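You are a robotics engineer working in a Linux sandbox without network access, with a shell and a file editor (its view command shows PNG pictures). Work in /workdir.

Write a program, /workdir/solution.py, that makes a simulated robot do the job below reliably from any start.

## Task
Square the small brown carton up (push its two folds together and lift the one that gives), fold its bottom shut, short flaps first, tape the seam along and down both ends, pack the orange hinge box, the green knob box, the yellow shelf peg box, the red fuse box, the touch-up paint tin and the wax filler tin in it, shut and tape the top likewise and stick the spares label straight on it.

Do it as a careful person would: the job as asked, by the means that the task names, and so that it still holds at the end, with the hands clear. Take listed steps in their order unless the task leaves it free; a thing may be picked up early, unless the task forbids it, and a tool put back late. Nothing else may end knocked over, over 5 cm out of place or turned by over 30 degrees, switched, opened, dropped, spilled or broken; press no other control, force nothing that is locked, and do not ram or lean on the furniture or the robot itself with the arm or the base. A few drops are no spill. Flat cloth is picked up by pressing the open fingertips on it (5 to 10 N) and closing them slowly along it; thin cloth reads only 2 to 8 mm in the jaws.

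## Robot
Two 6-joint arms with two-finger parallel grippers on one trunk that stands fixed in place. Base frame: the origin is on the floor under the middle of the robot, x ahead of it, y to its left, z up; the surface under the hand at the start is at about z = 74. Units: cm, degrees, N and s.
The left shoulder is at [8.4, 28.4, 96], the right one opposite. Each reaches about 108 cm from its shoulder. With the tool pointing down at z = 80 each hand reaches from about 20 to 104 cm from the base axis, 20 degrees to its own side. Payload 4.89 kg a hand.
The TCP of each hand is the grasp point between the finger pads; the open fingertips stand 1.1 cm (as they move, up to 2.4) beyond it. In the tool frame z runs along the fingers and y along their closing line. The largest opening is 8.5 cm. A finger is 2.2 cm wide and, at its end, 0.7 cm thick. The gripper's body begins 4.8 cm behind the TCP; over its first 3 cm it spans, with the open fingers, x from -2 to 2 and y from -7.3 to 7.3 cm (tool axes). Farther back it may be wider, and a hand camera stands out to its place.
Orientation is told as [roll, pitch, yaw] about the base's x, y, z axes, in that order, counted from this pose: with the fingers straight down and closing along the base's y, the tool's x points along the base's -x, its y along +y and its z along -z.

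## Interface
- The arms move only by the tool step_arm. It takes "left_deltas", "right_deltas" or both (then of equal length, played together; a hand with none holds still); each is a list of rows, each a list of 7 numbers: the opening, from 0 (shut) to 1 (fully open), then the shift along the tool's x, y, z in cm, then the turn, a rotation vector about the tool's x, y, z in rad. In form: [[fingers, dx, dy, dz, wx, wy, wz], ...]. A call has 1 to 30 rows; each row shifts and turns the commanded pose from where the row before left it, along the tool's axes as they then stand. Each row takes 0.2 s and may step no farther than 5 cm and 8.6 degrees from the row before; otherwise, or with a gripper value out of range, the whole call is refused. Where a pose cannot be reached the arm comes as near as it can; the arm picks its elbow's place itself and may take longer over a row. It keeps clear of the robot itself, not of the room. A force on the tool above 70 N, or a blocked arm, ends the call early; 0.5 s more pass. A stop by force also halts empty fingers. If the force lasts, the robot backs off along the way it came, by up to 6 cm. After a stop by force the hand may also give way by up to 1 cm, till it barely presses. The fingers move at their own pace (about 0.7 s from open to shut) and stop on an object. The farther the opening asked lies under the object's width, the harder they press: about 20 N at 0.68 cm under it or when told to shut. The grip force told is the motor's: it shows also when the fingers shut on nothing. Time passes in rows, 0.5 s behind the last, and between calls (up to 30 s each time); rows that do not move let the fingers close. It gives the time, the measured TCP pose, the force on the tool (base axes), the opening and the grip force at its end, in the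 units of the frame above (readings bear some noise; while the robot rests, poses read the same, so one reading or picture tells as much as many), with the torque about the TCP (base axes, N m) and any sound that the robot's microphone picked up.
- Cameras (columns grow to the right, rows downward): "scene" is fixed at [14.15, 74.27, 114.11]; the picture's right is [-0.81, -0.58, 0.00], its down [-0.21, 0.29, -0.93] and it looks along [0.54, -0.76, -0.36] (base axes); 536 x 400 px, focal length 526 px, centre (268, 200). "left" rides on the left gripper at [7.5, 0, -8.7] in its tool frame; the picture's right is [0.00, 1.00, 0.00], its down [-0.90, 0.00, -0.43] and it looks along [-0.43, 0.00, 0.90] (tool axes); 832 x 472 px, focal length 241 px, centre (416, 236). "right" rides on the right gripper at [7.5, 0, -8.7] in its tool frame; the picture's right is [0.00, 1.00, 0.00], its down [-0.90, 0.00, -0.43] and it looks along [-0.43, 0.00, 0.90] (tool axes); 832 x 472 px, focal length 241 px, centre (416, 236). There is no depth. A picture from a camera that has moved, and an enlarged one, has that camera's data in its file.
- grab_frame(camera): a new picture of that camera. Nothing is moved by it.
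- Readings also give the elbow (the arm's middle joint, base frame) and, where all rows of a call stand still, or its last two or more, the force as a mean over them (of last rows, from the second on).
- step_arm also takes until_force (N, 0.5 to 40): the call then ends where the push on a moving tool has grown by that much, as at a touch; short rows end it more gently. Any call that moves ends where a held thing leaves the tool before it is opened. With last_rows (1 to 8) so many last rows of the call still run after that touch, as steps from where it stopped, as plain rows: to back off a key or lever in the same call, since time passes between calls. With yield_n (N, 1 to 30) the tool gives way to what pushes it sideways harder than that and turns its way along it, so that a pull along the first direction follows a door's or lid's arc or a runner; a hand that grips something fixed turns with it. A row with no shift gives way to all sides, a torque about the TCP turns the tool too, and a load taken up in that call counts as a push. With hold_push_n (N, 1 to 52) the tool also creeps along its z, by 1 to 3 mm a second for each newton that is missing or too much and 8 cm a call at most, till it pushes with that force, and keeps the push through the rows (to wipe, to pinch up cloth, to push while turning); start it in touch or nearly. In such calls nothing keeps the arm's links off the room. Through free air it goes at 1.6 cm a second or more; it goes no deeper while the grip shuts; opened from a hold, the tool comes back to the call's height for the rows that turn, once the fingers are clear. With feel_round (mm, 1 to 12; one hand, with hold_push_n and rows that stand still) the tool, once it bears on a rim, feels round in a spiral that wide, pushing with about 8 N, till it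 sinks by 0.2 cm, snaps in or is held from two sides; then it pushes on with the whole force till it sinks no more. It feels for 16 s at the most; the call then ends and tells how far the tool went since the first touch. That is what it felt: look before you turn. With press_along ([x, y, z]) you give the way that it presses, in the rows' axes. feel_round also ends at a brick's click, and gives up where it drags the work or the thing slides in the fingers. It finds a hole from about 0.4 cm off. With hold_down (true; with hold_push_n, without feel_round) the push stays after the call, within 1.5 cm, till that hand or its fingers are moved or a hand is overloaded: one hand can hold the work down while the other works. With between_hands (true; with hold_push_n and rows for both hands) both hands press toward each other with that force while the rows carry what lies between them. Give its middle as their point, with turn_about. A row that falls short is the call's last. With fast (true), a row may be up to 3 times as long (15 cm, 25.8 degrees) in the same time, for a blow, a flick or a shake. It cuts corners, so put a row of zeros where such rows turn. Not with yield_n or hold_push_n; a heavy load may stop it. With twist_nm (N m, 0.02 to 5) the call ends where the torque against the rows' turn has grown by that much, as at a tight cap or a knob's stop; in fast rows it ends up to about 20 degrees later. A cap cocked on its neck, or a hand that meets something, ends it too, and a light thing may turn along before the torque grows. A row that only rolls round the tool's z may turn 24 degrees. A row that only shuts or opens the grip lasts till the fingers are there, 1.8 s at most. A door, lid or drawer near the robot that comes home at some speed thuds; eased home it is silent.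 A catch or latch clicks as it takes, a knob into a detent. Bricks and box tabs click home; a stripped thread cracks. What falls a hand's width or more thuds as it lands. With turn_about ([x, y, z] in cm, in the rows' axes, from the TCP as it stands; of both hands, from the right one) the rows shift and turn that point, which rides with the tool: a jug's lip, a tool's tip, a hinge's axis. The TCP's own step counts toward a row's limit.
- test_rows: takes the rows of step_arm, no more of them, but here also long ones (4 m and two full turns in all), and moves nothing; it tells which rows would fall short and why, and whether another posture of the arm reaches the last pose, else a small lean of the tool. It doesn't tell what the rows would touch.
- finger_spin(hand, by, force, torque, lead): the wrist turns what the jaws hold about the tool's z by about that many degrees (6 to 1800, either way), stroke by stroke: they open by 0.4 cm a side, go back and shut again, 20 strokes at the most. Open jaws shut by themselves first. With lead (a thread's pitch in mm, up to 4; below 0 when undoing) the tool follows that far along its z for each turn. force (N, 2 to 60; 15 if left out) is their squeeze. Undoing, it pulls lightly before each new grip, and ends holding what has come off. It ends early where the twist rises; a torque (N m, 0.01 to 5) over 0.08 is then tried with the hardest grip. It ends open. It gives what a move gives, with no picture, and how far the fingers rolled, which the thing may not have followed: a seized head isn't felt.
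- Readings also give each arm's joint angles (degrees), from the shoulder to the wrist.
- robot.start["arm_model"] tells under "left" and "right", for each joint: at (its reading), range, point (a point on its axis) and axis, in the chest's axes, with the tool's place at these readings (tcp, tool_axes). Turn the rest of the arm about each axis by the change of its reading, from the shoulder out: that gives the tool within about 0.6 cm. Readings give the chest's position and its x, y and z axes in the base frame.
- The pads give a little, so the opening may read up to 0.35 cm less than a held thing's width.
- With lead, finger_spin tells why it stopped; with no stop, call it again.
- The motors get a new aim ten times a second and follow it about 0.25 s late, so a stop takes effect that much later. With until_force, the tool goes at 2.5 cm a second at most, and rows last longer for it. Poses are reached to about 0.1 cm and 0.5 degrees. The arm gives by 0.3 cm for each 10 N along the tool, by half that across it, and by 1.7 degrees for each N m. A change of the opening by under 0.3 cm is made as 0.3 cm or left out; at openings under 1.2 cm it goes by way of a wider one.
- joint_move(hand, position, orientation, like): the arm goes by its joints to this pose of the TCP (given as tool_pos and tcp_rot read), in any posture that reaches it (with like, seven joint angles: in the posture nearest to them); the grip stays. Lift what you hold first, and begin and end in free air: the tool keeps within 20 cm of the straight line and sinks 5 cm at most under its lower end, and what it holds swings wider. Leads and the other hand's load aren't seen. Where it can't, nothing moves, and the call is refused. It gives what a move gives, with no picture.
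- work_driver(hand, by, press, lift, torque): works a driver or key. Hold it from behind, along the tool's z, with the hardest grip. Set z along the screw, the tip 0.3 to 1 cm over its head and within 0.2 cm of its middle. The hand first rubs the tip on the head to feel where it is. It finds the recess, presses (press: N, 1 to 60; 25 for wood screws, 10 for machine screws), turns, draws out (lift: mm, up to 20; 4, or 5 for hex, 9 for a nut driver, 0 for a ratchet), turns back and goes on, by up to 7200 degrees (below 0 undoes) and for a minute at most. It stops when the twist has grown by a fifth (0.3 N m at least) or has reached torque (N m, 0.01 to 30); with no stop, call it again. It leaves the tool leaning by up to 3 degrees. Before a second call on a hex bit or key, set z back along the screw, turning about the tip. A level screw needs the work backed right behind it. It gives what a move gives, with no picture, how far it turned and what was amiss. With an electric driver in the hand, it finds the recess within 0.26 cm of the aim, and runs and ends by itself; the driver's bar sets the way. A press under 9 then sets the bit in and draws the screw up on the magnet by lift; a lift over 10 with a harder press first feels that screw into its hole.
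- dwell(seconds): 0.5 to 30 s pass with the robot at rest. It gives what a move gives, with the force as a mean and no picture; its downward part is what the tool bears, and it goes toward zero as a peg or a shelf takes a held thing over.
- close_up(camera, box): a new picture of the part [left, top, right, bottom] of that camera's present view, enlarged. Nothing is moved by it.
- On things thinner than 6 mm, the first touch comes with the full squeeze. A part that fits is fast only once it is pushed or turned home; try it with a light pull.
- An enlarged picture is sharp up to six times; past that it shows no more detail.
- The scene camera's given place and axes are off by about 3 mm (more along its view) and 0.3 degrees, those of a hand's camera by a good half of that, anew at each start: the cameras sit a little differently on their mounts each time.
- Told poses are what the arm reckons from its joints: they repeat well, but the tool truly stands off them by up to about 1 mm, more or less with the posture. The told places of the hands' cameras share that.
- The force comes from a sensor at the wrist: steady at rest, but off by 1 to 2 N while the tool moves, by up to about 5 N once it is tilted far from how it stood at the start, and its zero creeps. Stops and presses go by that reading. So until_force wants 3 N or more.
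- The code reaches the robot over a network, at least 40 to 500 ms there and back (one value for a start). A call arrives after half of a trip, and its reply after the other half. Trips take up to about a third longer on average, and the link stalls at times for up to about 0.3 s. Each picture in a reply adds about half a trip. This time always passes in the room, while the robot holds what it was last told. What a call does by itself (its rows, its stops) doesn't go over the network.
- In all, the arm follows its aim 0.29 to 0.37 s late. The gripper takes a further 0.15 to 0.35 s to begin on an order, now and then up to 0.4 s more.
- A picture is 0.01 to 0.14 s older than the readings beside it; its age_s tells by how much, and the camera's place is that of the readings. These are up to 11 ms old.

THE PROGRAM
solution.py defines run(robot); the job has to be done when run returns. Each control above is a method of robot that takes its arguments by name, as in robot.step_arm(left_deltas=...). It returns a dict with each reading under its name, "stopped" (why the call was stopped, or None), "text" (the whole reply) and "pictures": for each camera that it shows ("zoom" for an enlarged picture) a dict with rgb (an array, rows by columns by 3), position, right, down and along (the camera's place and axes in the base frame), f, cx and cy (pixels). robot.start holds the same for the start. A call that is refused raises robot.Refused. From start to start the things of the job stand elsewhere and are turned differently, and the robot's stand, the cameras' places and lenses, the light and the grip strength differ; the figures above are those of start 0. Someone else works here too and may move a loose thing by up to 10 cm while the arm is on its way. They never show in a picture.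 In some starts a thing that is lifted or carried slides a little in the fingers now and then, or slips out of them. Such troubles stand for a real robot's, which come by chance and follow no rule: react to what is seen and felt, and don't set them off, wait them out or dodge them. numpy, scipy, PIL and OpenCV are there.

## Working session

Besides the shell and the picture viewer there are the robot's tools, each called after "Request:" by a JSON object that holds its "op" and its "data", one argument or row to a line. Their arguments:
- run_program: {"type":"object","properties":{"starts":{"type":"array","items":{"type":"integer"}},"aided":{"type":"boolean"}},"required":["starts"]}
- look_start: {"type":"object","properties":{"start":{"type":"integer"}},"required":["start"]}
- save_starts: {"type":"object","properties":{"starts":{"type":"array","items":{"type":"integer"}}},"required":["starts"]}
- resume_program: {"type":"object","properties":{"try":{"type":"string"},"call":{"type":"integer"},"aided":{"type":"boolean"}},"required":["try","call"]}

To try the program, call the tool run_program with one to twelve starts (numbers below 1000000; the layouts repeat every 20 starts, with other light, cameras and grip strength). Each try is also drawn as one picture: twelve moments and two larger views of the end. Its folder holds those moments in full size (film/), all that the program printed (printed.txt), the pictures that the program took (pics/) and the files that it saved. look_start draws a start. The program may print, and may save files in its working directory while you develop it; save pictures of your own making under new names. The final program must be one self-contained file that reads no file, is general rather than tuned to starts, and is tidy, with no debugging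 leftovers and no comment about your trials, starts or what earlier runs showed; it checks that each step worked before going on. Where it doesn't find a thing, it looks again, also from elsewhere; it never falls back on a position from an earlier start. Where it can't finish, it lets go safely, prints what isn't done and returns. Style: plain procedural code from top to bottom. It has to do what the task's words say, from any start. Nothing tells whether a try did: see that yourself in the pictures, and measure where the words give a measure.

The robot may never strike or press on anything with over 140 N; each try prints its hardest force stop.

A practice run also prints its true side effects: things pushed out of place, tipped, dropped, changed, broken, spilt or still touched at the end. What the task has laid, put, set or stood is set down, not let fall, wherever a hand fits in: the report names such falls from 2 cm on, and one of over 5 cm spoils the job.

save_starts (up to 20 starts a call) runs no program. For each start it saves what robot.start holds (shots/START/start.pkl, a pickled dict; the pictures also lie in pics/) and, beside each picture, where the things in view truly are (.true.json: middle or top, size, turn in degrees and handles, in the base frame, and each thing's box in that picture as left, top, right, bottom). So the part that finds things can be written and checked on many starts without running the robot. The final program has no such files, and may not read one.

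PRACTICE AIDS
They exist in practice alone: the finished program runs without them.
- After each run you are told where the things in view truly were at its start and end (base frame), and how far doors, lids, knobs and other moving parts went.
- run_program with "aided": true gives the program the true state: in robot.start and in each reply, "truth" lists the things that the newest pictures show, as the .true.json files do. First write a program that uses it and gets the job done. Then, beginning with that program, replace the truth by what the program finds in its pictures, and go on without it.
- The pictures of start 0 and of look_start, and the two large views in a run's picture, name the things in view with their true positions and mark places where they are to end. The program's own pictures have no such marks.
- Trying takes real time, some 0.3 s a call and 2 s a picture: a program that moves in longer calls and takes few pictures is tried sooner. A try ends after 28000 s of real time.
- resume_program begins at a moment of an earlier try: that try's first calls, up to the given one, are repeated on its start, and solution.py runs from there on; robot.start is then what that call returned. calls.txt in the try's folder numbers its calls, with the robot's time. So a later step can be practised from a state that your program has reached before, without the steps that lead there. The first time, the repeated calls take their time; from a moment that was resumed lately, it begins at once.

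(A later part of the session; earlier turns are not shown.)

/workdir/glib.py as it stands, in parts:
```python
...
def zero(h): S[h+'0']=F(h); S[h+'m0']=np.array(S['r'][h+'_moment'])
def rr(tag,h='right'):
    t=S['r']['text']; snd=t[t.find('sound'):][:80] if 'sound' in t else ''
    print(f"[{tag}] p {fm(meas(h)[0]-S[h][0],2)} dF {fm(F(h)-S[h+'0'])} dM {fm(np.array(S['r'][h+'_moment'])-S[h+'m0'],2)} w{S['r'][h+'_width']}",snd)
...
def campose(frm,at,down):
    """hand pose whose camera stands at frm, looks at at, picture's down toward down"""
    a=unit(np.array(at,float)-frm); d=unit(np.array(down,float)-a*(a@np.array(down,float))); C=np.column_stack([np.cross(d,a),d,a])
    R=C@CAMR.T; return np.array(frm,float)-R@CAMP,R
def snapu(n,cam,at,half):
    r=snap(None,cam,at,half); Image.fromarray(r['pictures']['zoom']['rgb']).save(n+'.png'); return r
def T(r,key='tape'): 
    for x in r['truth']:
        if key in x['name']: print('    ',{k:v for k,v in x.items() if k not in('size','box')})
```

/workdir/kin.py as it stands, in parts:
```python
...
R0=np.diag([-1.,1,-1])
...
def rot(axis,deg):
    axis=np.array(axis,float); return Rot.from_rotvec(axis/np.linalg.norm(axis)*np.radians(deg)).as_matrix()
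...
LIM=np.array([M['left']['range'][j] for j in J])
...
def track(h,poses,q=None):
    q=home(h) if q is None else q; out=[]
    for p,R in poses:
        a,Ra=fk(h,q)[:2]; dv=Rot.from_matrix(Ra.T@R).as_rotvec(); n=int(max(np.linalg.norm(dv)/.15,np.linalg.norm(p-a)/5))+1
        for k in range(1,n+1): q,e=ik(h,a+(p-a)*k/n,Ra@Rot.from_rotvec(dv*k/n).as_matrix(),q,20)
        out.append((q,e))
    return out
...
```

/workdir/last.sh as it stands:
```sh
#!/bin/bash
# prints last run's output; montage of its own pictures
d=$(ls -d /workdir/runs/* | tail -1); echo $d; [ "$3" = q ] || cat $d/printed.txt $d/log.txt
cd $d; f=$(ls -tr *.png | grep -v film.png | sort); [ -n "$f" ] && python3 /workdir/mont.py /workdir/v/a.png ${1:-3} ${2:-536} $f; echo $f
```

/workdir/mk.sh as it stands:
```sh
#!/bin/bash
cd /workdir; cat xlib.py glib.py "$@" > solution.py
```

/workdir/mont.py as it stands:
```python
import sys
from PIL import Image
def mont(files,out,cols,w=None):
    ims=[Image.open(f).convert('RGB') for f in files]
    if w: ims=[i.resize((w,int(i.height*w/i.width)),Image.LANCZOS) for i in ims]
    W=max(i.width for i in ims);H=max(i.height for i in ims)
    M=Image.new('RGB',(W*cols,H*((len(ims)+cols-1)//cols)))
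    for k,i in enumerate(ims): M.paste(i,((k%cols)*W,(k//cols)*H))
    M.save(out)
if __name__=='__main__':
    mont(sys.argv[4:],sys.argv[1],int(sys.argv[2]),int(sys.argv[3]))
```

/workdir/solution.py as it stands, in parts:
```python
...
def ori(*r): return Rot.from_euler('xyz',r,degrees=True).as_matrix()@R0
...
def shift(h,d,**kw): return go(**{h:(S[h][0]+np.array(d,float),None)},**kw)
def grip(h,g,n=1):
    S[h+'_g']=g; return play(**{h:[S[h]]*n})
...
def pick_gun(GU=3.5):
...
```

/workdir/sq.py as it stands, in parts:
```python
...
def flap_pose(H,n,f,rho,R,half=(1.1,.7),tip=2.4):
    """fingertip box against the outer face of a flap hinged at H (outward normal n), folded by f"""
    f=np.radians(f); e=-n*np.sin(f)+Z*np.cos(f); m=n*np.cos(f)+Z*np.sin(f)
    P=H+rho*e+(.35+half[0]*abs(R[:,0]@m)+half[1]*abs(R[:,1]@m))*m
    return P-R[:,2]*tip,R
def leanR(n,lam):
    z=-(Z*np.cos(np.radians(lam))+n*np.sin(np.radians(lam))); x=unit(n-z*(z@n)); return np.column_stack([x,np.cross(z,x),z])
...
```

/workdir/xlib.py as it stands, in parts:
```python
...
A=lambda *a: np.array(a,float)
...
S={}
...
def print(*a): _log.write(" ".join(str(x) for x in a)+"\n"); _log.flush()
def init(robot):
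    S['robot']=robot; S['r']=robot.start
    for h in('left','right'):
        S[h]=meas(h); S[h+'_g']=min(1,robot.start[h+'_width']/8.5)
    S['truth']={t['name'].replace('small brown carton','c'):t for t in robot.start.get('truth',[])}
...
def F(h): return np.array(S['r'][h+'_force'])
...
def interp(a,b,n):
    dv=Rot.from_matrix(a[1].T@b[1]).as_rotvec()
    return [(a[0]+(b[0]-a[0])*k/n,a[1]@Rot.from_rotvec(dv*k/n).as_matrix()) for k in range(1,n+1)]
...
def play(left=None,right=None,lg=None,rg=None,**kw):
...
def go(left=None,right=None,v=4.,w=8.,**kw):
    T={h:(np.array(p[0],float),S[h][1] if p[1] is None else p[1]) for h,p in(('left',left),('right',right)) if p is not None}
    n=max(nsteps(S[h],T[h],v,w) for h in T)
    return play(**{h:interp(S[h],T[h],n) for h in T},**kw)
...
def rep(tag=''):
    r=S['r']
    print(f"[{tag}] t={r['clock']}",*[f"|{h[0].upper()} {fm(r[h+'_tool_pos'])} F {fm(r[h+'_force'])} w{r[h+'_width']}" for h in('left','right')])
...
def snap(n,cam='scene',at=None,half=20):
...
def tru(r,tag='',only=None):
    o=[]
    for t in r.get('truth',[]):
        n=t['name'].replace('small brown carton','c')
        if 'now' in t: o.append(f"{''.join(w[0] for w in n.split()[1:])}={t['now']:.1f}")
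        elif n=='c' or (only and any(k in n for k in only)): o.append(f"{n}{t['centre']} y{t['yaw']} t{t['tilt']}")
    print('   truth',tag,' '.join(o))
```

View /workdir/v/a.png

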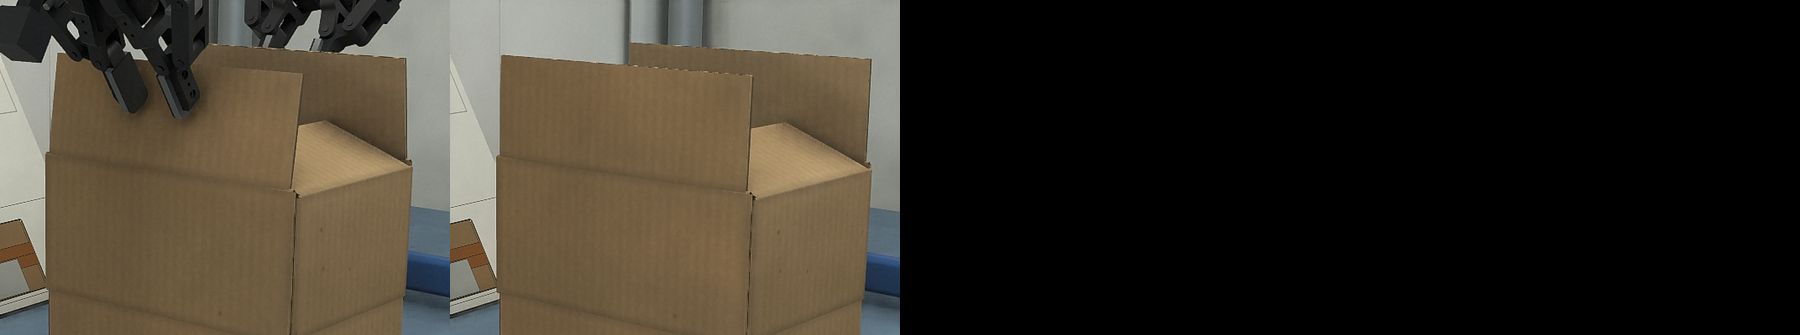

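```bash
cd /workdir
cat > e7.py <<'EOF'
def run(robot):
    init(robot)
    M=A(70,-5.4,86.45); n=Y; half=10.5; zh=91.15
    def P(f,out=0,up=0): 
        o=[]
        for s in(1,-1):
            p,R=flap_pose(A(M[0],M[1],zh)+s*n*half,s*n,f,4.2,leanR(s*n,np.interp(f,[90,160],[28,12])),tip=2.2); o.append((p+s*n*out+Z*up,R))
        return o
    def run_(L,**kw): return play(left=[p[0] for p in L],right=[p[1] for p in L],**kw)
    l,r=P(0,3,6); go(left=l,right=r,lg=.4,rg=.4); l,r=P(0,1); go(left=l,right=r); zero('left'); zero('right')
    run_([P(x) for x in np.linspace(0,130,20)]); f0=130
    for f in (138,146,154,162):
        run_([P(x) for x in np.linspace(f0,f,3)]); f0=f; rr(f'L{f}','left'); rr(f'R{f}'); tru(snap(None,at=M+A(0,0,4),half=14))
        if np.linalg.norm(F('left')-S['left0'])>12: break
    for k in range(3):
        run_([P(x) for x in np.linspace(f,f-85,12)]); tru(snap(f'g{k}',at=M+A(0,0,4),half=14))
        if k==2: break
        run_([P(x) for x in np.linspace(f-85,f-4,12)]); rr('again'); robot.dwell(seconds=1+20*k); rr('held')
EOF
./mk.sh sq.py e7.py
```

```text
(no output)
```

Request:
{"op": "resume_program", "data": {
  "try": "runs/022_start3",
  "call": 29,
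  "aided": true
}}

```text
start 3: the program ran to its end; ended at 128 s after 22 calls; force stops 0; side effects: none; picture: runs/025_start3/film.png
truly, at the start (base frame, cm): small brown carton middle [71.9, 0.1, 74.2], turned -90.0 degrees; orange hinge box middle [73.1, 18.4, 75.8], turned 17.0 degrees; small brown carton inside top [67.5, 0.1, 81.6], turned -90.0 degrees; green knob box middle [68.4, 28.8, 75.8], turned -98.0 degrees; yellow shelf peg box middle [85.2, 32.7, 75.3], turned -114.0 degrees; red fuse box middle [63.9, 18.2, 75.4], turned -167.0 degrees; touch-up paint tin middle [84.5, 16.4, 76.0], turned -20.0 degrees; wax filler tin middle [97.4, 32.5, 75.2], turned 23.0 degrees; spares label middle [89.5, -52.2, 81.5], turned -51.0 degrees; blue tape gun middle [76.5, -35.8, 76.9], turned -1.0 degrees; small brown carton right bottom flap middle [63.7, -17.7, 74.4], turned to -0.0 degrees (shut 90.0, open 0.0); small brown carton back wall middle [72.0, -14.4, 75.1], turned to 178.0 degrees (shut 90.0, open 0.0); small brown carton back bottom flap middle [63.3, -14.5, 75.1], turned to 0.0 degrees (shut 90.0, open 0.0); small brown carton back top flap middle [80.8, -14.4, 75.1], turned to 0.0 degrees (shut 90.0, open 0.0); label dispenser middle [90.6, -51.3, 77.7], turned -51.0 degrees; small brown carton front bottom flap middle [63.2, 0.0, 74.2], turned to 0.0 degrees (shut 90.0, open 0.0)
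truly, at the end (base frame, cm): small brown carton middle [62.5, -5.3, 86.4], turned -88.0 degrees; orange hinge box middle [73.1, 18.4, 75.8], turned 17.0 degrees; small brown carton inside top [69.9, -5.1, 90.9], turned -88.0 degrees; green knob box middle [68.4, 28.8, 75.8], turned -98.0 degrees; yellow shelf peg box middle [85.2, 32.7, 75.3], turned -114.0 degrees; red fuse box middle [63.9, 18.2, 75.4], turned -167.0 degrees; touch-up paint tin middle [84.5, 16.4, 76.0], turned -20.0 degrees; wax filler tin middle [97.4, 32.5, 75.2], turned 23.0 degrees; small brown carton left bottom flap middle [69.6, 1.7, 91.0], turned to 90.6 degrees (shut 90.0, open 0.0); small brown carton right bottom flap middle [70.2, -12.3, 90.9], turned to 92.3 degrees (shut 90.0, open 0.0); small brown carton right wall middle [70.2, -16.0, 86.4], turned to 88.3 degrees (shut 90.0, open 0.0); small brown carton left wall middle [69.6, 5.4, 86.4], turned to 88.3 degrees (shut 90.0, open 0.0); small brown carton back bottom flap middle [77.4, -5.3, 95.2], turned to 0.0 degrees (shut 90.0, open 0.0); small brown carton front bottom flap middle [62.5, -5.3, 95.2], turned to 0.1 degrees (shut 90.0, open 0.0); small brown carton back wall middle [77.4, -5.3, 86.4], turned to 91.7 degrees (shut 90.0, open 0.0); small brown carton right top flap middle [70.2, -16.0, 78.0], turned to -0.0 degrees (shut 90.0, open 0.0)
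truly, parts that move: small brown carton right bottom flap turns from 90 (shut) to 0 (open) degrees: -0 at the start, -0 to 157.6 on the way, 92.3 at the end; small brown carton back wall turns from 90 (shut) to 0 (open) degrees: 178 at the start, 90.6 to 178 on the way, 91.7 at the end; small brown carton back bottom flap turns from 90 (shut) to 0 (open) degrees: 0 at the start, 0 to 0 on the way, 0 at the end; small brown carton back top flap turns from 90 (shut) to 0 (open) degrees: 0 at the start, 0 to 0 on the way, 0 at the end; small brown carton front bottom flap turns from 90 (shut) to 0 (open) degrees: 0 at the start, 0 to 0.1 on the way, 0.1 at the end; small brown carton left bottom flap turns from 90 (shut) to 0 (open) degrees: 0 at the start, 0 to 151.9 on the way, 90.6 at the end; small brown carton right wall turns from 90 (shut) to 0 (open) degrees: 89.1 at the start, 88.3 to 89.4 on the way, 88.3 at the end; small brown carton left wall turns from 90 (shut) to 0 (open) degrees: 89.1 at the start, 88.3 to 89.4 on the way, 88.3 at the end
```

```bash
cd /workdir && ./last.sh 3 500; tail -1 $(ls -d runs/* | tail -1)/calls.txt
```

```text
/workdir/runs/025_start3
[L138] p 0.02,-0.15,0.16 dF -0.8,-1.0,4.4 dM 0.09,-0.06,-0.02 w3.46 
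[R138] p -0.04,0.11,0.12 dF 0.8,0.7,4.6 dM 0.04,0.02,0.02 w3.46 
   truth  c[62.5, -5.2, 86.4] y-89.0 t90 lbf=127.5 rbf=133.1 rw=89.4 lw=89.4 bbf=0.0 fbf=0.1 bw=90.6 rtf=-0.0
[L146] p 0.05,-0.12,0.16 dF -0.6,-1.6,3.6 dM 0.05,-0.05,-0.01 w3.46 
[R146] p 0.03,0.08,0.13 dF -0.7,1.6,2.8 dM 0.03,-0.04,0.01 w3.46 
   truth  c[62.6, -5.2, 86.4] y-89.0 t90 lbf=135.4 rbf=141.3 rw=89.4 lw=89.4 bw=90.6 bbf=0.0 fbf=0.1 rtf=-0.0
[L154] p 0.01,-0.15,0.19 dF 1.1,-2.3,3.2 dM 0.07,-0.04,-0.02 w3.46 
[R154] p 0.00,0.13,0.14 dF 0.4,2.5,3.2 dM -0.05,0.05,0.01 w3.46 
   truth  c[62.5, -5.2, 86.4] y-89.0 t90 lbf=143.1 rbf=149.4 rw=89.4 lw=89.4 bw=90.6 bbf=0.0 fbf=0.1 rtf=-0.0
[L162] p 0.03,-0.10,0.09 dF 0.3,-2.4,2.6 dM 0.06,-0.06,-0.08 w3.5 
[R162] p 0.00,0.16,0.11 dF 0.5,2.9,3.0 dM -0.04,0.02,0.00 w3.46 
   truth  c[62.5, -5.2, 86.4] y-89.0 t90 lbf=151.9 rbf=157.6 rw=89.4 lw=89.4 bw=90.6 rtf=-0.0 bbf=0.0 fbf=0.1
   truth  c[62.5, -5.2, 86.4] y-89.0 t90 lbf=85.6 rbf=89.3 rw=89.0 lw=89.0 bbf=0.0 fbf=0.1 bw=91.0 rtf=-0.0
[again] p -0.03,0.06,0.08 dF 0.1,1.6,1.9 dM 0.08,0.11,-0.01 w3.46 
[held] p -0.03,0.06,0.08 dF 0.1,1.6,1.9 dM 0.08,0.11,-0.01 w3.46 
   truth  c[62.5, -5.3, 86.4] y-89.0 t90 lbf=88.1 rbf=91.6 rw=88.6 lw=88.6 bbf=0.0 fbf=0.1 bw=91.4 rtf=-0.0
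[again] p -0.02,0.06,0.07 dF 0.6,2.4,2.6 dM -0.02,0.11,-0.02 w3.46 
[held] p -0.02,0.06,0.07 dF 0.6,2.4,2.6 dM -0.02,0.11,-0.02 w3.46 
   truth  c[62.5, -5.3, 86.4] y-88.0 t90 lbf=90.6 rbf=92.3 rw=88.3 lw=88.3 bbf=0.0 fbf=0.1 bw=91.7 rtf=-0.0
g0.png g1.png g2.png
51 128.0 s close_up
```

```bash
cd /workdir
cat > reach.py <<'EOF'
from kin import *
ROLLER=A(23.7,-3.1,0); rel=(A(2.52,0,-.59),rot(Y,-37)@R0)
def gpose(c,t,phi):
    s,k=np.sin(np.radians(phi)),np.cos(np.radians(phi))
    u=-Z*k+t*s; v=-Z*s-t*k; G=np.column_stack([u,v,np.cross(u,v)])
    return c+G@(rel[0]-ROLLER),G@rel[1]
if __name__=='__main__':
  for tau in(0,30,45,60,75,90):
    t=rot(Z,tau)@Y
    for x,y in[(60,-5),(60,12),(72,-5),(80,8),(76,16)]:
        o=''
        for top in(91.85,84.8):
            M=A(x,y,top)
            P=[gpose(M-t*12+Z*8,t,0),gpose(M-t*12-Z*5,t,0),gpose(M+Z*1.2,t,-20),gpose(M+t*12-Z*5,t,-50),gpose(M+t*12-Z*5,t,-70)]
            for (q,e) in track('right',P):
                o+=' E' if e>.1 else ' L' if ((q<LIM[:,0])|(q>LIM[:,1])).any() else ' .'
                o+=f'{q[2]:3.0f}/{q[4]:3.0f}'
            o+=' |'
        print(tau,(x,y),o)
EOF
python3 reach.py
```

```text
0 (60, -5)  L112/100 L125/100 L 95/132 L 54/157 L 32/168 | L119/100 L129/100 L100/132 L 57/157 L 34/168 |
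0 (60, 12)  L 96/116 L108/116 L 67/138 E -9/157 E -9/167 | L103/116 L112/116 L 73/138 E -9/157 E -9/166 |
0 (72, -5)  L 97/ 98 L108/ 98 L 80/127 L 30/155 E -2/168 | L104/ 98 L112/ 98 L 85/127 L 34/155 E  2/168 |
0 (80, 8)  L 73/106 L 84/106 L 40/131 E-10/154 E-10/166 | L 80/106 L 88/106 L 48/131 E  1/151 E  1/161 |
0 (76, 16)  L 70/112 L 81/112 L 24/134 E-10/155 E-10/166 | L 77/112 L 85/112 L 35/134 E  6/154 E  6/166 |
30 (60, -5)  .104/ 68 .116/ 68 .109/103 . 94/143 . 83/158 | .111/ 68 .120/ 68 .115/103 . 95/143 . 81/158 |
30 (60, 12)  . 91/ 83 .103/ 83 . 86/114 . 58/148 . 39/161 | . 98/ 83 .107/ 83 . 91/114 . 59/148 . 37/161 |
30 (72, -5)  . 85/ 67 . 96/ 67 . 95/ 98 . 83/136 . 71/150 | . 92/ 67 .100/ 67 . 99/ 98 . 84/136 . 70/150 |
30 (80, 8)  . 60/ 76 . 72/ 76 . 64/103 . 41/137 .  2/150 | . 67/ 76 . 76/ 76 . 70/103 . 43/137 E -3/150 |
30 (76, 16)  . 59/ 81 . 72/ 81 . 57/109 .  8/141 E  8/153 | . 67/ 81 . 76/ 81 . 63/109 . 14/141 E 14/152 |
45 (60, -5)  . 96/ 55 .108/ 55 .114/ 85 .112/130 .103/145 | .103/ 55 .112/ 55 .119/ 85 .113/130 .101/145 |
45 (60, 12)  . 84/ 68 . 96/ 68 . 93/ 99 . 81/136 . 69/150 | . 91/ 68 . 99/ 68 . 98/ 99 . 82/136 . 67/150 |
45 (72, -5)  . 75/ 55 . 87/ 55 . 99/ 81 .103/121 . 96/135 | . 82/ 55 . 91/ 55 .104/ 81 .104/121 . 94/135 |
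45 (80, 8)  . 46/ 63 . 60/ 63 . 71/ 88 . 71/123 . 62/135 | . 55/ 63 . 64/ 63 . 76/ 88 . 72/123 . 60/135 |
45 (76, 16)  . 47/ 68 . 61/ 68 . 65/ 94 . 57/128 . 43/141 | . 56/ 68 . 65/ 68 . 70/ 94 . 59/128 . 41/141 |
60 (60, -5)  . 86/ 46 . 98/ 46 .116/ 67 .128/112 .123/128 | . 93/ 46 .102/ 46 .122/ 67 .130/112 .121/128 |
60 (60, 12)  . 74/ 56 . 86/ 56 . 97/ 82 .101/121 . 94/135 | . 81/ 56 . 90/ 56 .102/ 82 .102/121 . 92/135 |
60 (72, -5)  . 62/ 46 . 75/ 46 .100/ 64 .120/101 .117/115 | . 70/ 46 . 79/ 46 .105/ 64 .121/101 .115/115 |
60 (80, 8)  . 20/ 52 . 43/ 52 . 73/ 71 . 92/105 . 89/117 | . 36/ 52 . 49/ 52 . 78/ 71 . 93/105 . 88/117 |
60 (76, 16)  . 24/ 56 . 45/ 56 . 69/ 78 . 82/111 . 77/124 | . 38/ 56 . 50/ 56 . 74/ 78 . 83/111 . 75/124 |
75 (60, -5)  . 73/ 40 . 87/ 40 .115/ 51 .144/ 86 .143/103 | . 81/ 40 . 92/ 40 .121/ 51 .145/ 86 .140/103 |
75 (60, 12)  . 61/ 47 . 74/ 47 . 99/ 65 .118/102 .115/116 | . 69/ 47 . 78/ 47 .104/ 65 .119/102 .113/116 |
75 (72, -5)  . 44/ 40 . 61/ 40 . 98/ 49 .134/ 74 .136/ 87 | . 54/ 40 . 66/ 40 .104/ 49 .135/ 74 .133/ 87 |
75 (80, 8)  E 12/ 43 .  8/ 44 . 73/ 57 .108/ 83 .110/ 94 | E  6/ 44 . 24/ 44 . 78/ 57 .109/ 83 .108/ 94 |
75 (76, 16)  E  1/ 47 . 16/ 47 . 70/ 62 .100/ 91 .100/103 | E -7/ 47 L-27/ 47 L-75/ 62 L-101/ 91 L-99/103 |
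90 (60, -5)  . 58/ 37 . 74/ 37 .111/ 39 .156/ 49 L161/ 58 | . 67/ 37 . 79/ 37 .117/ 39 .158/ 49 L156/ 58 |
90 (60, 12)  . 43/ 40 . 60/ 40 . 97/ 50 .132/ 76 .134/ 89 | . 53/ 40 . 65/ 40 .103/ 50 .133/ 76 .132/ 89 |
90 (72, -5)  L  0/ 37 . 41/ 37 . 93/ 39 .142/ 44 .149/ 48 | . 31/ 37 . 49/ 37 . 99/ 39 .144/ 44 .145/ 48 |
90 (80, 8)  E-14/ 38 E-14/ 38 L-68/ 44 L-118/ 57 L-124/ 64 | E 14/ 38 E-12/ 38 L-74/ 44 L-119/ 57 L-121/ 64 |
90 (76, 16)  E -4/ 40 E -4/ 40 L-67/ 49 L-112/ 67 L-117/ 76 | E -4/ 40 E-12/ 40 L-72/ 49 L-113/ 67 L-115/ 76 |
```

```bash
cd /workdir
cat > e8.py <<'EOF'
def run(robot):
    init(robot)
    M=A(69.95,-5.3,86.45); t=rot(Z,50)@Y; w=np.cross(Z,t)
    go(left=(S['left'][0]+A(0,4,14),None),right=(S['right'][0]+A(0,-4,14),None))
    go(right=(A(60,-35,108),R0),lg=.5)
    p=A(62.6,-5.3,98.5); R=ori(0,0,-88)
    go(left=(p+Z*8,R)); go(left=(p,R)); grip('left',0)
    play(left=[(M+rot(Z,a)@(p-M)+Z*.3,rot(Z,a)@R) for a in np.arange(0,48.1,4)])
    shift('left',[0,0,-.3]); grip('left',.4); shift('left',[0,3,10])
    tru(snap(None,at=M+A(0,0,4),half=14))
    T_=S['truth']; M=(np.array(T_['c left wall']['centre'])+T_['c right wall']['centre'])/2; print(M)
    n=-w
    def P(f,out=0,up=0): 
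        o=[]
        for s in(1,-1):
            p,R=flap_pose(A(M[0],M[1],91.5)+s*n*7.25,s*n,f,4,leanR(s*n,30),tip=2.2); o.append((p+s*n*out+Z*up,R))
        return o
    def run_(L,**kw): return play(left=[p[0] for p in L],right=[p[1] for p in L],**kw)
    l,r=P(0,3,9); go(left=l,lg=.4); go(right=r,rg=.4); l,r=P(0,1); go(left=l,right=r); zero('left'); zero('right')
    f0=0
    for f in (20,30,45,60,75,90,96):
        run_([P(x) for x in np.linspace(f0,f,5)]); f0=f; rr(f'L{f}','left'); rr(f'R{f}'); tru(snap(f'l{f}' if f in(45,90) else None,at=M+A(0,0,4),half=12))
        if np.linalg.norm(F('left')-S['left0'])>25: break
    run_([P(x) for x in np.linspace(f,max(0,f-70),10)])
    go(left=(S['left'][0]+n*5+Z*8,None),right=(S['right'][0]-n*5+Z*8,None))
    tru(snap(f'm',at=M+A(0,0,4),half=12))
    go(right=(A(60,-35,108),R0))
    pick_gun()
EOF
./mk.sh sq.py e8.py; sed -i 's/^    init(robot)$/    init(robot); snap(None)/' solution.py
```

```text
(no output)
```

Request:
{"op": "resume_program", "data": {
  "try": "runs/025_start3",
  "call": 51,
  "aided": true
}}

```text
start 3: the program crashed; ended at 175 s after 33 calls; force stops 0; side effects: none; picture: runs/026_start3/film.png
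truly, at the start (base frame, cm): small brown carton middle [71.9, 0.1, 74.2], turned -90.0 degrees; orange hinge box middle [73.1, 18.4, 75.8], turned 17.0 degrees; small brown carton inside top [67.5, 0.1, 81.6], turned -90.0 degrees; green knob box middle [68.4, 28.8, 75.8], turned -98.0 degrees; yellow shelf peg box middle [85.2, 32.7, 75.3], turned -114.0 degrees; red fuse box middle [63.9, 18.2, 75.4], turned -167.0 degrees; touch-up paint tin middle [84.5, 16.4, 76.0], turned -20.0 degrees; wax filler tin middle [97.4, 32.5, 75.2], turned 23.0 degrees; spares label middle [89.5, -52.2, 81.5], turned -51.0 degrees; blue tape gun middle [76.5, -35.8, 76.9], turned -1.0 degrees; small brown carton right bottom flap middle [63.7, -17.7, 74.4], turned to -0.0 degrees (shut 90.0, open 0.0); small brown carton back wall middle [72.0, -14.4, 75.1], turned to 178.0 degrees (shut 90.0, open 0.0); small brown carton back bottom flap middle [63.3, -14.5, 75.1], turned to 0.0 degrees (shut 90.0, open 0.0); small brown carton back top flap middle [80.8, -14.4, 75.1], turned to 0.0 degrees (shut 90.0, open 0.0); label dispenser middle [90.6, -51.3, 77.7], turned -51.0 degrees; small brown carton front bottom flap middle [63.2, 0.0, 74.2], turned to 0.0 degrees (shut 90.0, open 0.0)
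truly, at the end (base frame, cm): small brown carton middle [65.5, -10.2, 86.4], turned -40.0 degrees; orange hinge box middle [73.1, 18.4, 75.8], turned 17.0 degrees; small brown carton inside top [70.2, -4.5, 90.9], turned -40.0 degrees; green knob box middle [68.4, 28.8, 75.8], turned -98.0 degrees; yellow shelf peg box middle [85.2, 32.7, 75.3], turned -114.0 degrees; red fuse box middle [63.9, 18.2, 75.4], turned -167.0 degrees; touch-up paint tin middle [84.5, 16.4, 76.0], turned -20.0 degrees; wax filler tin middle [97.4, 32.5, 75.2], turned 23.0 degrees; spares label middle [89.5, -52.2, 81.5], turned -51.0 degrees; small brown carton back bottom flap middle [73.7, -1.3, 94.0], turned to 46.5 degrees (shut 90.0, open 0.0); small brown carton back wall middle [75.5, 0.8, 86.4], turned to 92.7 degrees (shut 90.0, open 0.0); small brown carton right bottom flap middle [75.9, -9.1, 90.9], turned to 92.1 degrees (shut 90.0, open 0.0); small brown carton left bottom flap middle [65.0, -0.4, 91.0], turned to 90.5 degrees (shut 90.0, open 0.0); small brown carton front bottom flap middle [67.1, -8.2, 94.1], turned to 44.5 degrees (shut 90.0, open 0.0); small brown carton right wall middle [78.7, -11.5, 86.4], turned to 87.3 degrees (shut 90.0, open 0.0); small brown carton left wall middle [62.3, 2.1, 86.4], turned to 87.3 degrees (shut 90.0, open 0.0)
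truly, parts that move: small brown carton right bottom flap turns from 90 (shut) to 0 (open) degrees: -0 at the start, -0 to 157.6 on the way, 92.1 at the end; small brown carton back wall turns from 90 (shut) to 0 (open) degrees: 178 at the start, 90.6 to 178 on the way, 92.7 at the end; small brown carton back bottom flap turns from 90 (shut) to 0 (open) degrees: 0 at the start, 0 to 86.7 on the way, 46.5 at the end; small brown carton back top flap turns from 90 (shut) to 0 (open) degrees: 0 at the start, 0 to 0.5 on the way, 0.5 at the end; small brown carton front bottom flap turns from 90 (shut) to 0 (open) degrees: 0 at the start, -1.3 to 84.5 on the way, 44.5 at the end; small brown carton left bottom flap turns from 90 (shut) to 0 (open) degrees: 0 at the start, 0 to 151.9 on the way, 90.5 at the end; small brown carton right wall turns from 90 (shut) to 0 (open) degrees: 89.1 at the start, 87.3 to 89.4 on the way, 87.3 at the end; small brown carton left wall turns from 90 (shut) to 0 (open) degrees: 89.1 at the start, 87.3 to 89.4 on the way, 87.3 at the end
Traceback (most recent call last):
  File "solution.py", line 232, in run
    pick_gun()
    ~~~~~~~~^^
  File "solution.py", line 98, in pick_gun
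    g=S['truth']['blue tape gun']; G=rot(Z,g['yaw']); H=np.array(g['handles'][0])
      ~~~~~~~~~~^^^^^^^^^^^^^^^^^
KeyError: 'blue tape gun'
```

```bash
cd /workdir && ./last.sh 3 500; tail -1 $(ls -d runs/* | tail -1)/calls.txt
```

```text
/workdir/runs/026_start3
Traceback (most recent call last):
  File "solution.py", line 232, in run
    pick_gun()
    ~~~~~~~~^^
  File "solution.py", line 98, in pick_gun
    g=S['truth']['blue tape gun']; G=rot(Z,g['yaw']); H=np.array(g['handles'][0])
      ~~~~~~~~~~^^^^^^^^^^^^^^^^^
KeyError: 'blue tape gun'
   truth  c[65.0, -10.7, 86.4] y-40.0 t90 fbf=-0.4 bbf=0.0 lbf=90.5 rbf=92.3 lw=87.3 bw=92.7 rw=87.3 ftf=0.7
[70.1  -5.25 86.4 ]
[L20] p 0.19,0.33,0.01 dF 6.0,6.4,-0.2 dM 0.12,-0.11,-0.03 w3.38 
[R20] p -0.05,-0.17,-0.07 dF -6.0,-6.3,-0.9 dM -0.12,0.05,0.12 w3.46 
   truth  c[65.2, -10.6, 86.6] y-40.0 t90 bbf=19.0 fbf=18.3 bw=92.5 rbf=92.3 lbf=90.5 rw=87.5 lw=87.5 btf=0.5
[L30] p 0.18,0.37,-0.01 dF 5.5,5.9,-0.1 dM 0.12,-0.13,0.00 w3.38 
[R30] p -0.10,-0.13,-0.08 dF -4.9,-5.7,-0.7 dM -0.12,0.14,0.12 w3.46 
   truth  c[65.1, -10.6, 86.5] y-40.0 t90 fbf=27.4 bbf=28.8 bw=92.7 rbf=92.2 lbf=90.5 rw=87.3 lw=87.3 ftf=0.9
[L45] p 0.19,0.32,0.07 dF 4.1,5.7,2.4 dM 0.11,-0.07,-0.04 w3.38 
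[R45] p -0.08,-0.14,0.04 dF -4.9,-5.5,0.8 dM -0.09,0.09,0.12 w3.46 
   truth  c[65.3, -10.4, 86.4] y-40.0 t90 fbf=39.8 bbf=45.6 bw=92.7 rbf=92.2 lbf=90.5 rw=87.3 lw=87.3 ftf=0.7
[L60] p 0.08,0.19,0.17 dF 3.1,4.1,3.9 dM 0.06,-0.06,-0.05 w3.38 
[R60] p -0.02,-0.07,0.13 dF -4.4,-4.0,3.4 dM -0.03,0.06,0.07 w3.46 
   truth  c[65.4, -10.3, 86.4] y-40.0 t90 fbf=54.4 bbf=60.3 rbf=92.2 lbf=90.5 bw=92.7 rw=87.3 lw=87.3
[L75] p 0.20,0.31,0.35 dF 2.9,6.1,6.1 dM 0.20,-0.12,-0.01 w3.46 
[R75] p -0.08,-0.11,0.36 dF -5.0,-5.2,7.7 dM -0.12,0.14,0.06 w3.5 
   truth  c[65.4, -10.2, 86.4] y-40.0 t90 fbf=61.1 bbf=68.4 rbf=92.2 lbf=90.5 bw=92.7 rw=87.3 lw=87.3
[L90] p 0.12,0.26,0.36 dF 3.9,3.2,6.8 dM 0.18,-0.12,-0.02 w3.46 
[R90] p -0.02,-0.08,0.39 dF -4.6,-5.0,8.5 dM -0.04,0.15,0.08 w3.46 
   truth  c[65.5, -10.2, 86.4] y-40.0 t90 bbf=82.0 fbf=78.0 rbf=92.1 lbf=90.5 bw=92.7 rw=87.3 lw=87.3
[L96] p 0.16,0.27,0.40 dF 3.0,3.0,6.8 dM 0.16,-0.10,0.00 w3.38 
[R96] p -0.03,-0.06,0.42 dF -4.1,-4.3,8.2 dM -0.06,0.11,0.08 w3.46 
   truth  c[65.5, -10.2, 86.4] y-40.0 t90 bbf=86.7 fbf=84.5 rbf=92.1 lbf=90.5 bw=92.7 rw=87.3 lw=87.3
   truth  c[65.5, -10.2, 86.4] y-40.0 t90 bbf=46.5 fbf=44.5 bw=92.7 rbf=92.1 lbf=90.5 rw=87.3 lw=87.3
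l45.png l90.png m.png
84 174.4 s step_arm
```

View /workdir/v/a.png

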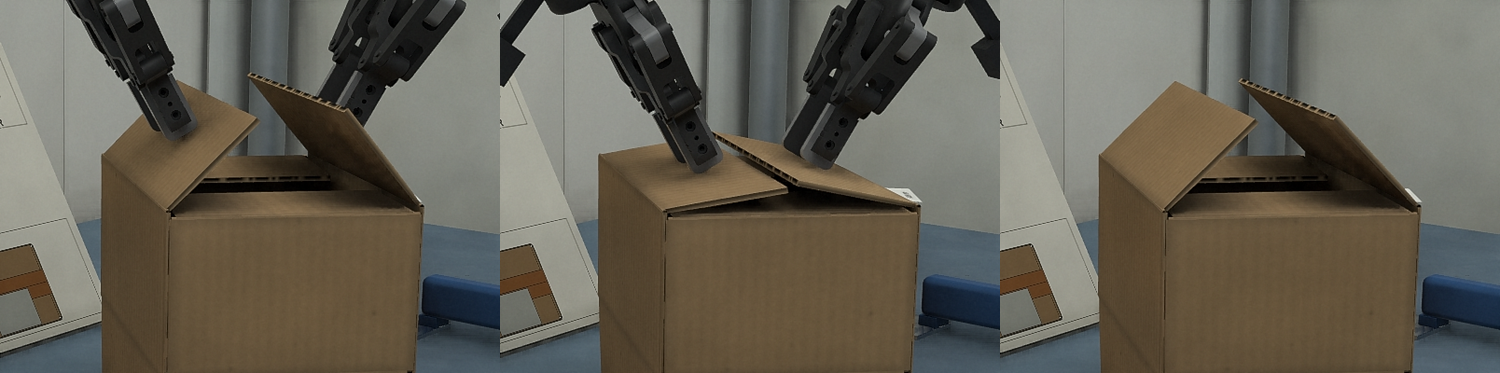

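```bash
cd /workdir
cat > e9.py <<'EOF'
def run(robot):
    init(robot)
    go(right=(A(72,-35,104),R0)); snap(None,'right')
    pick_gun(); 
    M=A(70.5,-4.7,91.85); t=rot(Z,50)@Y; w=np.cross(Z,t)
    R=leanR(t,30); hold=lambda s,z:(M+t*s+Z*(z+.55)-R[:,2]*1.9,R)
    go(left=hold(6.5,14),lg=.7); go(left=hold(6.5,6)); zero('left')
    for z in(3,1,0,-.4,-.7):
        go(left=hold(6.5,z),v=.6); rr(f'hold{z}','left'); tru(snap(None,at=M,half=12))
    go(right=gpose(M-t*14+Z*10,t,-10)); go(right=gpose(M-t*14-Z*5,t,-10)); zero('right'); rr('beside')
    T(snap('a0',at=M,half=14))
    go(right=gpose(M-t*11-Z*5,t,-10),v=.2,until_force=3); rr('touch'); print((S['right'][0]-gpose(M-t*12.05-Z*5,t,-10)[0])@t)
    go(right=gpose(M-t*11.55-Z*5,t,-10),v=.3); rr('press')
    for z in(-3.5,-2,-.7):
        go(right=gpose(M-t*11.55+Z*z,t,-10),v=.4); rr(f'up{z}')
    T(snap('a1',at=M,half=14))
    for a in(30,60,90):
        k=np.radians(a); go(right=gpose(M-t*10.15-Z*.7+1.5*(-t*np.cos(k)+Z*np.sin(k)),t,-10),v=.4); rr(f'corner{a}')
    for s in(-8,-6,-4,-2):
        go(right=gpose(M+t*s+Z*.85,t,-10),v=.4); rr(f'top{s}')
    r=snap('a2',at=M,half=14); T(r); tru(r)
    snap('a3',at=M-t*5,half=6)
EOF
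./mk.sh sq.py e9.py
```

```text
(no output)
```

Request:
{"op": "resume_program", "data": {
  "try": "runs/026_start3",
  "call": 84,
  "aided": true
}}

```text
start 3: the program ran to its end; ended at 230 s after 39 calls; force stops 0; side effects: spares carton front bottom is still touched; spares gun is still touched; picture: runs/027_start3/film.png
truly, at the start (base frame, cm): small brown carton middle [71.9, 0.1, 74.2], turned -90.0 degrees; orange hinge box middle [73.1, 18.4, 75.8], turned 17.0 degrees; small brown carton inside top [67.5, 0.1, 81.6], turned -90.0 degrees; green knob box middle [68.4, 28.8, 75.8], turned -98.0 degrees; yellow shelf peg box middle [85.2, 32.7, 75.3], turned -114.0 degrees; red fuse box middle [63.9, 18.2, 75.4], turned -167.0 degrees; touch-up paint tin middle [84.5, 16.4, 76.0], turned -20.0 degrees; wax filler tin middle [97.4, 32.5, 75.2], turned 23.0 degrees; spares label middle [89.5, -52.2, 81.5], turned -51.0 degrees; blue tape gun middle [76.5, -35.8, 76.9], turned -1.0 degrees; small brown carton right bottom flap middle [63.7, -17.7, 74.4], turned to -0.0 degrees (shut 90.0, open 0.0); small brown carton back wall middle [72.0, -14.4, 75.1], turned to 178.0 degrees (shut 90.0, open 0.0); small brown carton back bottom flap middle [63.3, -14.5, 75.1], turned to 0.0 degrees (shut 90.0, open 0.0); small brown carton back top flap middle [80.8, -14.4, 75.1], turned to 0.0 degrees (shut 90.0, open 0.0); label dispenser middle [90.6, -51.3, 77.7], turned -51.0 degrees; small brown carton front bottom flap middle [63.2, 0.0, 74.2], turned to 0.0 degrees (shut 90.0, open 0.0)
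truly, at the end (base frame, cm): small brown carton middle [64.9, -10.5, 86.4], turned -42.0 degrees; orange hinge box middle [73.1, 18.4, 75.8], turned 17.0 degrees; small brown carton inside top [69.9, -5.0, 90.9], turned -42.0 degrees; green knob box middle [68.4, 28.8, 75.8], turned -98.0 degrees; yellow shelf peg box middle [85.2, 32.7, 75.3], turned -114.0 degrees; red fuse box middle [63.9, 18.2, 75.4], turned -167.0 degrees; touch-up paint tin middle [84.5, 16.4, 76.0], turned -20.0 degrees; wax filler tin middle [97.4, 32.5, 75.2], turned 23.0 degrees; small brown carton left bottom flap middle [64.6, -0.1, 91.0], turned to 90.5 degrees (shut 90.0, open 0.0); small brown carton back bottom flap middle [72.2, -2.0, 91.6], turned to 87.7 degrees (shut 90.0, open 0.0); small brown carton left wall middle [61.9, 2.3, 86.4], turned to 90.9 degrees (shut 90.0, open 0.0); small brown carton front bottom flap middle [67.3, -7.7, 91.6], turned to 87.6 degrees (shut 90.0, open 0.0); blue tape gun middle [73.7, -7.5, 107.9], turned -42.0 degrees; small brown carton back wall middle [74.7, 0.7, 86.4], turned to 89.1 degrees (shut 90.0, open 0.0); small brown carton right bottom flap middle [74.9, -9.6, 90.9], turned to 92.1 degrees (shut 90.0, open 0.0); small brown carton left top flap middle [61.9, 2.3, 78.0], turned to -0.0 degrees (shut 90.0, open 0.0)
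truly, parts that move: small brown carton right bottom flap turns from 90 (shut) to 0 (open) degrees: -0 at the start, -0 to 92.3 on the way, 92.1 at the end; small brown carton back wall turns from 90 (shut) to 0 (open) degrees: 178 at the start, 89.1 to 178 on the way, 89.1 at the end; small brown carton back bottom flap turns from 90 (shut) to 0 (open) degrees: 0 at the start, 0 to 88.1 on the way, 87.7 at the end; small brown carton back top flap turns from 90 (shut) to 0 (open) degrees: 0 at the start, 0 to 0 on the way, 0 at the end; small brown carton front bottom flap turns from 90 (shut) to 0 (open) degrees: 0 at the start, -1.3 to 88.5 on the way, 87.6 at the end; small brown carton left bottom flap turns from 90 (shut) to 0 (open) degrees: 90.6 at the start, 90.5 to 90.6 on the way, 90.5 at the end; small brown carton right wall turns from 90 (shut) to 0 (open) degrees: 88.3 at the start, 87.3 to 88.3 on the way, 87.3 at the end; small brown carton left wall turns from 90 (shut) to 0 (open) degrees: 88.3 at the start, 87.3 to 90.9 on the way, 90.9 at the end
```

```bash
cd /workdir && ./last.sh 4 460; tail -1 $(ls -d runs/* | tail -1)/calls.txt
```

```text
/workdir/runs/027_start3
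   truth  c[65.5, -10.2, 86.4] y-40.0 t90 blue tape gun[83.0, -35.6, 97.0] y-1.0 t1 bbf=46.5 bw=92.7 rbf=92.1 lbf=90.5 fbf=44.5 rw=87.3
rel [ 3.37 -0.03  0.28] 1 [9.37 1.66 0.06]
[hold3] p -0.00,-0.01,0.15 dF 0.1,0.6,2.8 dM -0.08,-0.01,-0.03 w6.04 
   truth  c[65.4, -10.2, 86.4] y-40.0 t90 lbf=90.5 fbf=52.2 bbf=51.4 lw=87.3 bw=92.7 rbf=92.1
[hold1] p 0.06,0.00,0.32 dF -1.2,1.3,7.1 dM 0.01,0.05,-0.04 w6.0 
   truth  c[65.4, -10.3, 86.4] y-40.0 t90 lbf=90.5 fbf=70.7 bbf=69.3 lw=87.3 bw=92.7 rbf=92.1
[hold0] p -0.05,0.00,0.54 dF -1.0,0.7,9.5 dM -0.03,0.00,-0.03 w6.0 
   truth  c[65.4, -10.3, 86.4] y-40.0 t90 lbf=90.5 fbf=79.6 lw=87.3 bbf=78.8 bw=92.7 rbf=92.1
[hold-0.4] p -0.03,-0.02,0.56 dF -0.6,0.5,10.3 dM -0.01,0.01,-0.06 w6.04 
   truth  c[65.4, -10.3, 86.4] y-40.0 t90 lbf=90.5 fbf=84.4 lw=87.3 bbf=83.7 bw=92.7 rbf=92.1
[hold-0.7] p -0.04,-0.03,0.59 dF -1.3,0.8,10.8 dM -0.02,-0.04,-0.03 w6.04 
   truth  c[65.4, -10.3, 86.4] y-40.0 t90 lbf=90.5 lw=87.3 fbf=87.5 bbf=87.0 bw=92.7 rbf=92.1
[beside] p 0.04,-0.01,-0.11 dF 0.0,0.0,0.0 dM 0.00,0.00,0.00 w2.2 
     {'name': 'blue tape gun', 'centre': [83.0, -15.2, 101.7], 'yaw': -42.0, 'tilt': 90, 'foot_top_z': [85.5, 117.9], 'handles': [[80.5, -13.1, 110.6]]}
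   stopped: stopped in row 13 (right hand): the force on the tool changed by as mu
[touch] p 0.00,0.00,0.00 dF 0.6,-0.2,-0.3 dM -0.08,-0.14,-0.02 w2.2 
0.05314230947386381
[press] p 0.03,-0.14,0.00 dF 3.3,-2.5,0.0 dM -0.50,-0.75,-0.11 w2.2 
[up-3.5] p 0.05,-0.14,-0.06 dF 2.9,-2.4,-1.2 dM -0.49,-0.69,-0.11 w2.24 
[up-2] p 0.05,-0.10,-0.07 dF 3.0,-2.3,-1.1 dM -0.48,-0.69,-0.12 w2.24 
[up-0.7] p 0.05,-0.10,-0.02 dF 2.5,-2.7,-0.7 dM -0.46,-0.67,-0.11 w2.24 
     {'name': 'blue tape gun', 'centre': [81.2, -13.9, 106.2], 'yaw': -42.0, 'tilt': 90, 'foot_top_z': [89.8, 122.5], 'handles': [[78.5, -11.5, 115.0]]}
[corner30] p 0.01,-0.03,-0.03 dF 1.5,-2.2,-0.7 dM -0.31,-0.45,-0.04 w2.24 
[corner60] p 0.15,-0.07,-0.01 dF 3.0,-2.9,-0.4 dM -0.51,-0.66,-0.05 w2.24 
[corner90] p 0.12,-0.11,0.00 dF 3.4,-3.9,0.3 dM -0.58,-0.74,0.05 w2.24 
[top-8] p 0.09,-0.06,0.19 dF 2.7,-2.1,4.6 dM -0.50,-0.64,-0.01 w2.39 
[top-6] p 0.04,-0.03,0.31 dF 1.2,-0.2,6.6 dM -0.06,-0.19,0.07 w2.2 
[top-4] p 0.08,-0.07,0.30 dF 1.1,-0.1,7.5 dM 0.05,-0.28,0.01 w2.2 
[top-2] p 0.09,-0.03,0.29 dF 0.8,-0.5,6.6 dM -0.01,-0.23,0.03 w2.2 
     {'name': 'blue tape gun', 'centre': [73.7, -7.5, 107.9], 'yaw': -42.0, 'tilt': 90, 'foot_top_z': [91.7, 124.1], 'handles': [[71.3, -5.4, 116.8]]}
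   truth  c[64.9, -10.5, 86.4] y-42.0 t90 lbf=90.5 bbf=87.7 lw=90.9 fbf=87.6 bw=89.1 rbf=92.1
a0.png a1.png a2.png a3.png
123 229.6 s close_up
```

View /workdir/v/a.png

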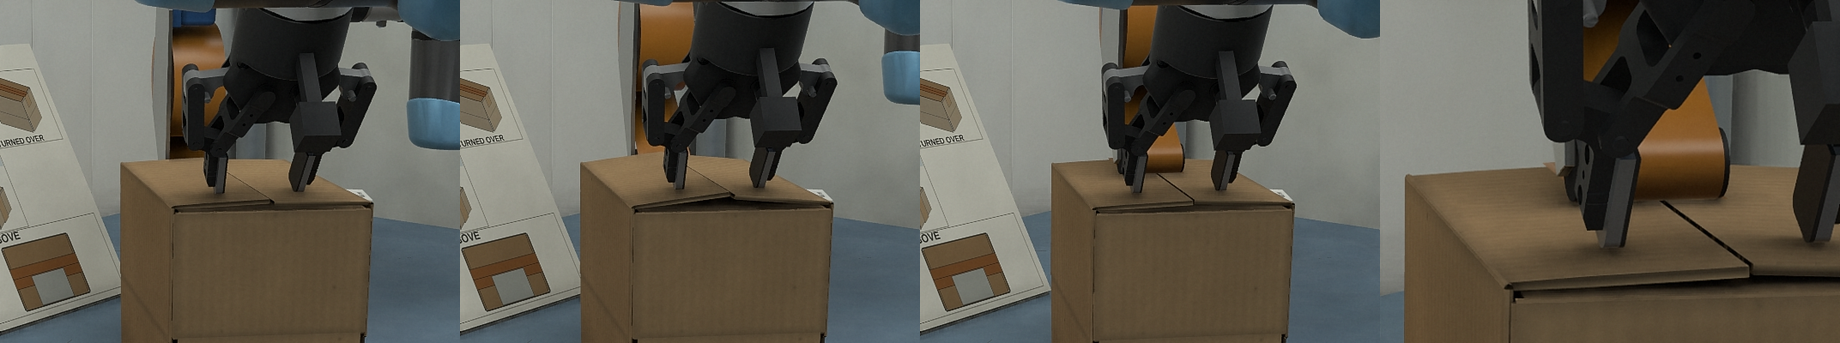

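```bash
cd /workdir
cat > e10.py <<'EOF'
def run(robot):
    init(robot); S['left_g']=.7; S['right_g']=0
    S['rel']=(A(3.37,-.03,.28),rot(Y,-1)@R0)
    M=A(70.0,-4.9,91.85); t=rot(Z,49)@Y; w=np.cross(Z,t)
    S['right']=(S['right'][0]-A(.09,-.03,.29),S['right'][1]); zero('right'); S['right0']=S['right0']-A(.8,-.5,6.6); S['rightm0']-=A(0,-.23,.03)
    l=(S['left'][0]+Z*4,None)
    if go(left=l,v=.5)['stopped']: go(left=l,v=.5)
    tru(snap(None,at=M,half=12)); rr('left off')
    shift('left',t*8+Z*4)
    go(left=campose(M-w*24+t*6+Z*12,M,-Z),lg=1); rep('cam')
    snapu('a0','left',M-t*3,10)
    for s in(2,6,9):
        go(right=gpose(M+t*s+Z*.85,t,np.interp(s,[-2,9],[-10,-40])),v=.5,w=3); rr(f'top{s}')
    tru(snapu('a1','left',M,10))
    for a in(70,45):
        k=np.radians(a); go(right=gpose(M+t*10.15-Z*.7+1.6*(t*np.cos(k)+Z*np.sin(k)),t,-45),v=.4); rr(f'corner{a}')
    tru(snapu('a2','left',M+t*3,10))
    go(right=gpose(M+t*12.1-Z*.7,t,-45),v=.4); rr('edge')
    for z in(-2,-3.5,-5):
        go(right=gpose(M+t*12.0+Z*z,t,-45),v=.4); rr(f'down{z}')
    tru(snapu('a3','left',M+t*6,10)); snap('a4',at=M+t*10,half=10)
EOF
./mk.sh sq.py e10.py
```

```text
(no output)
```

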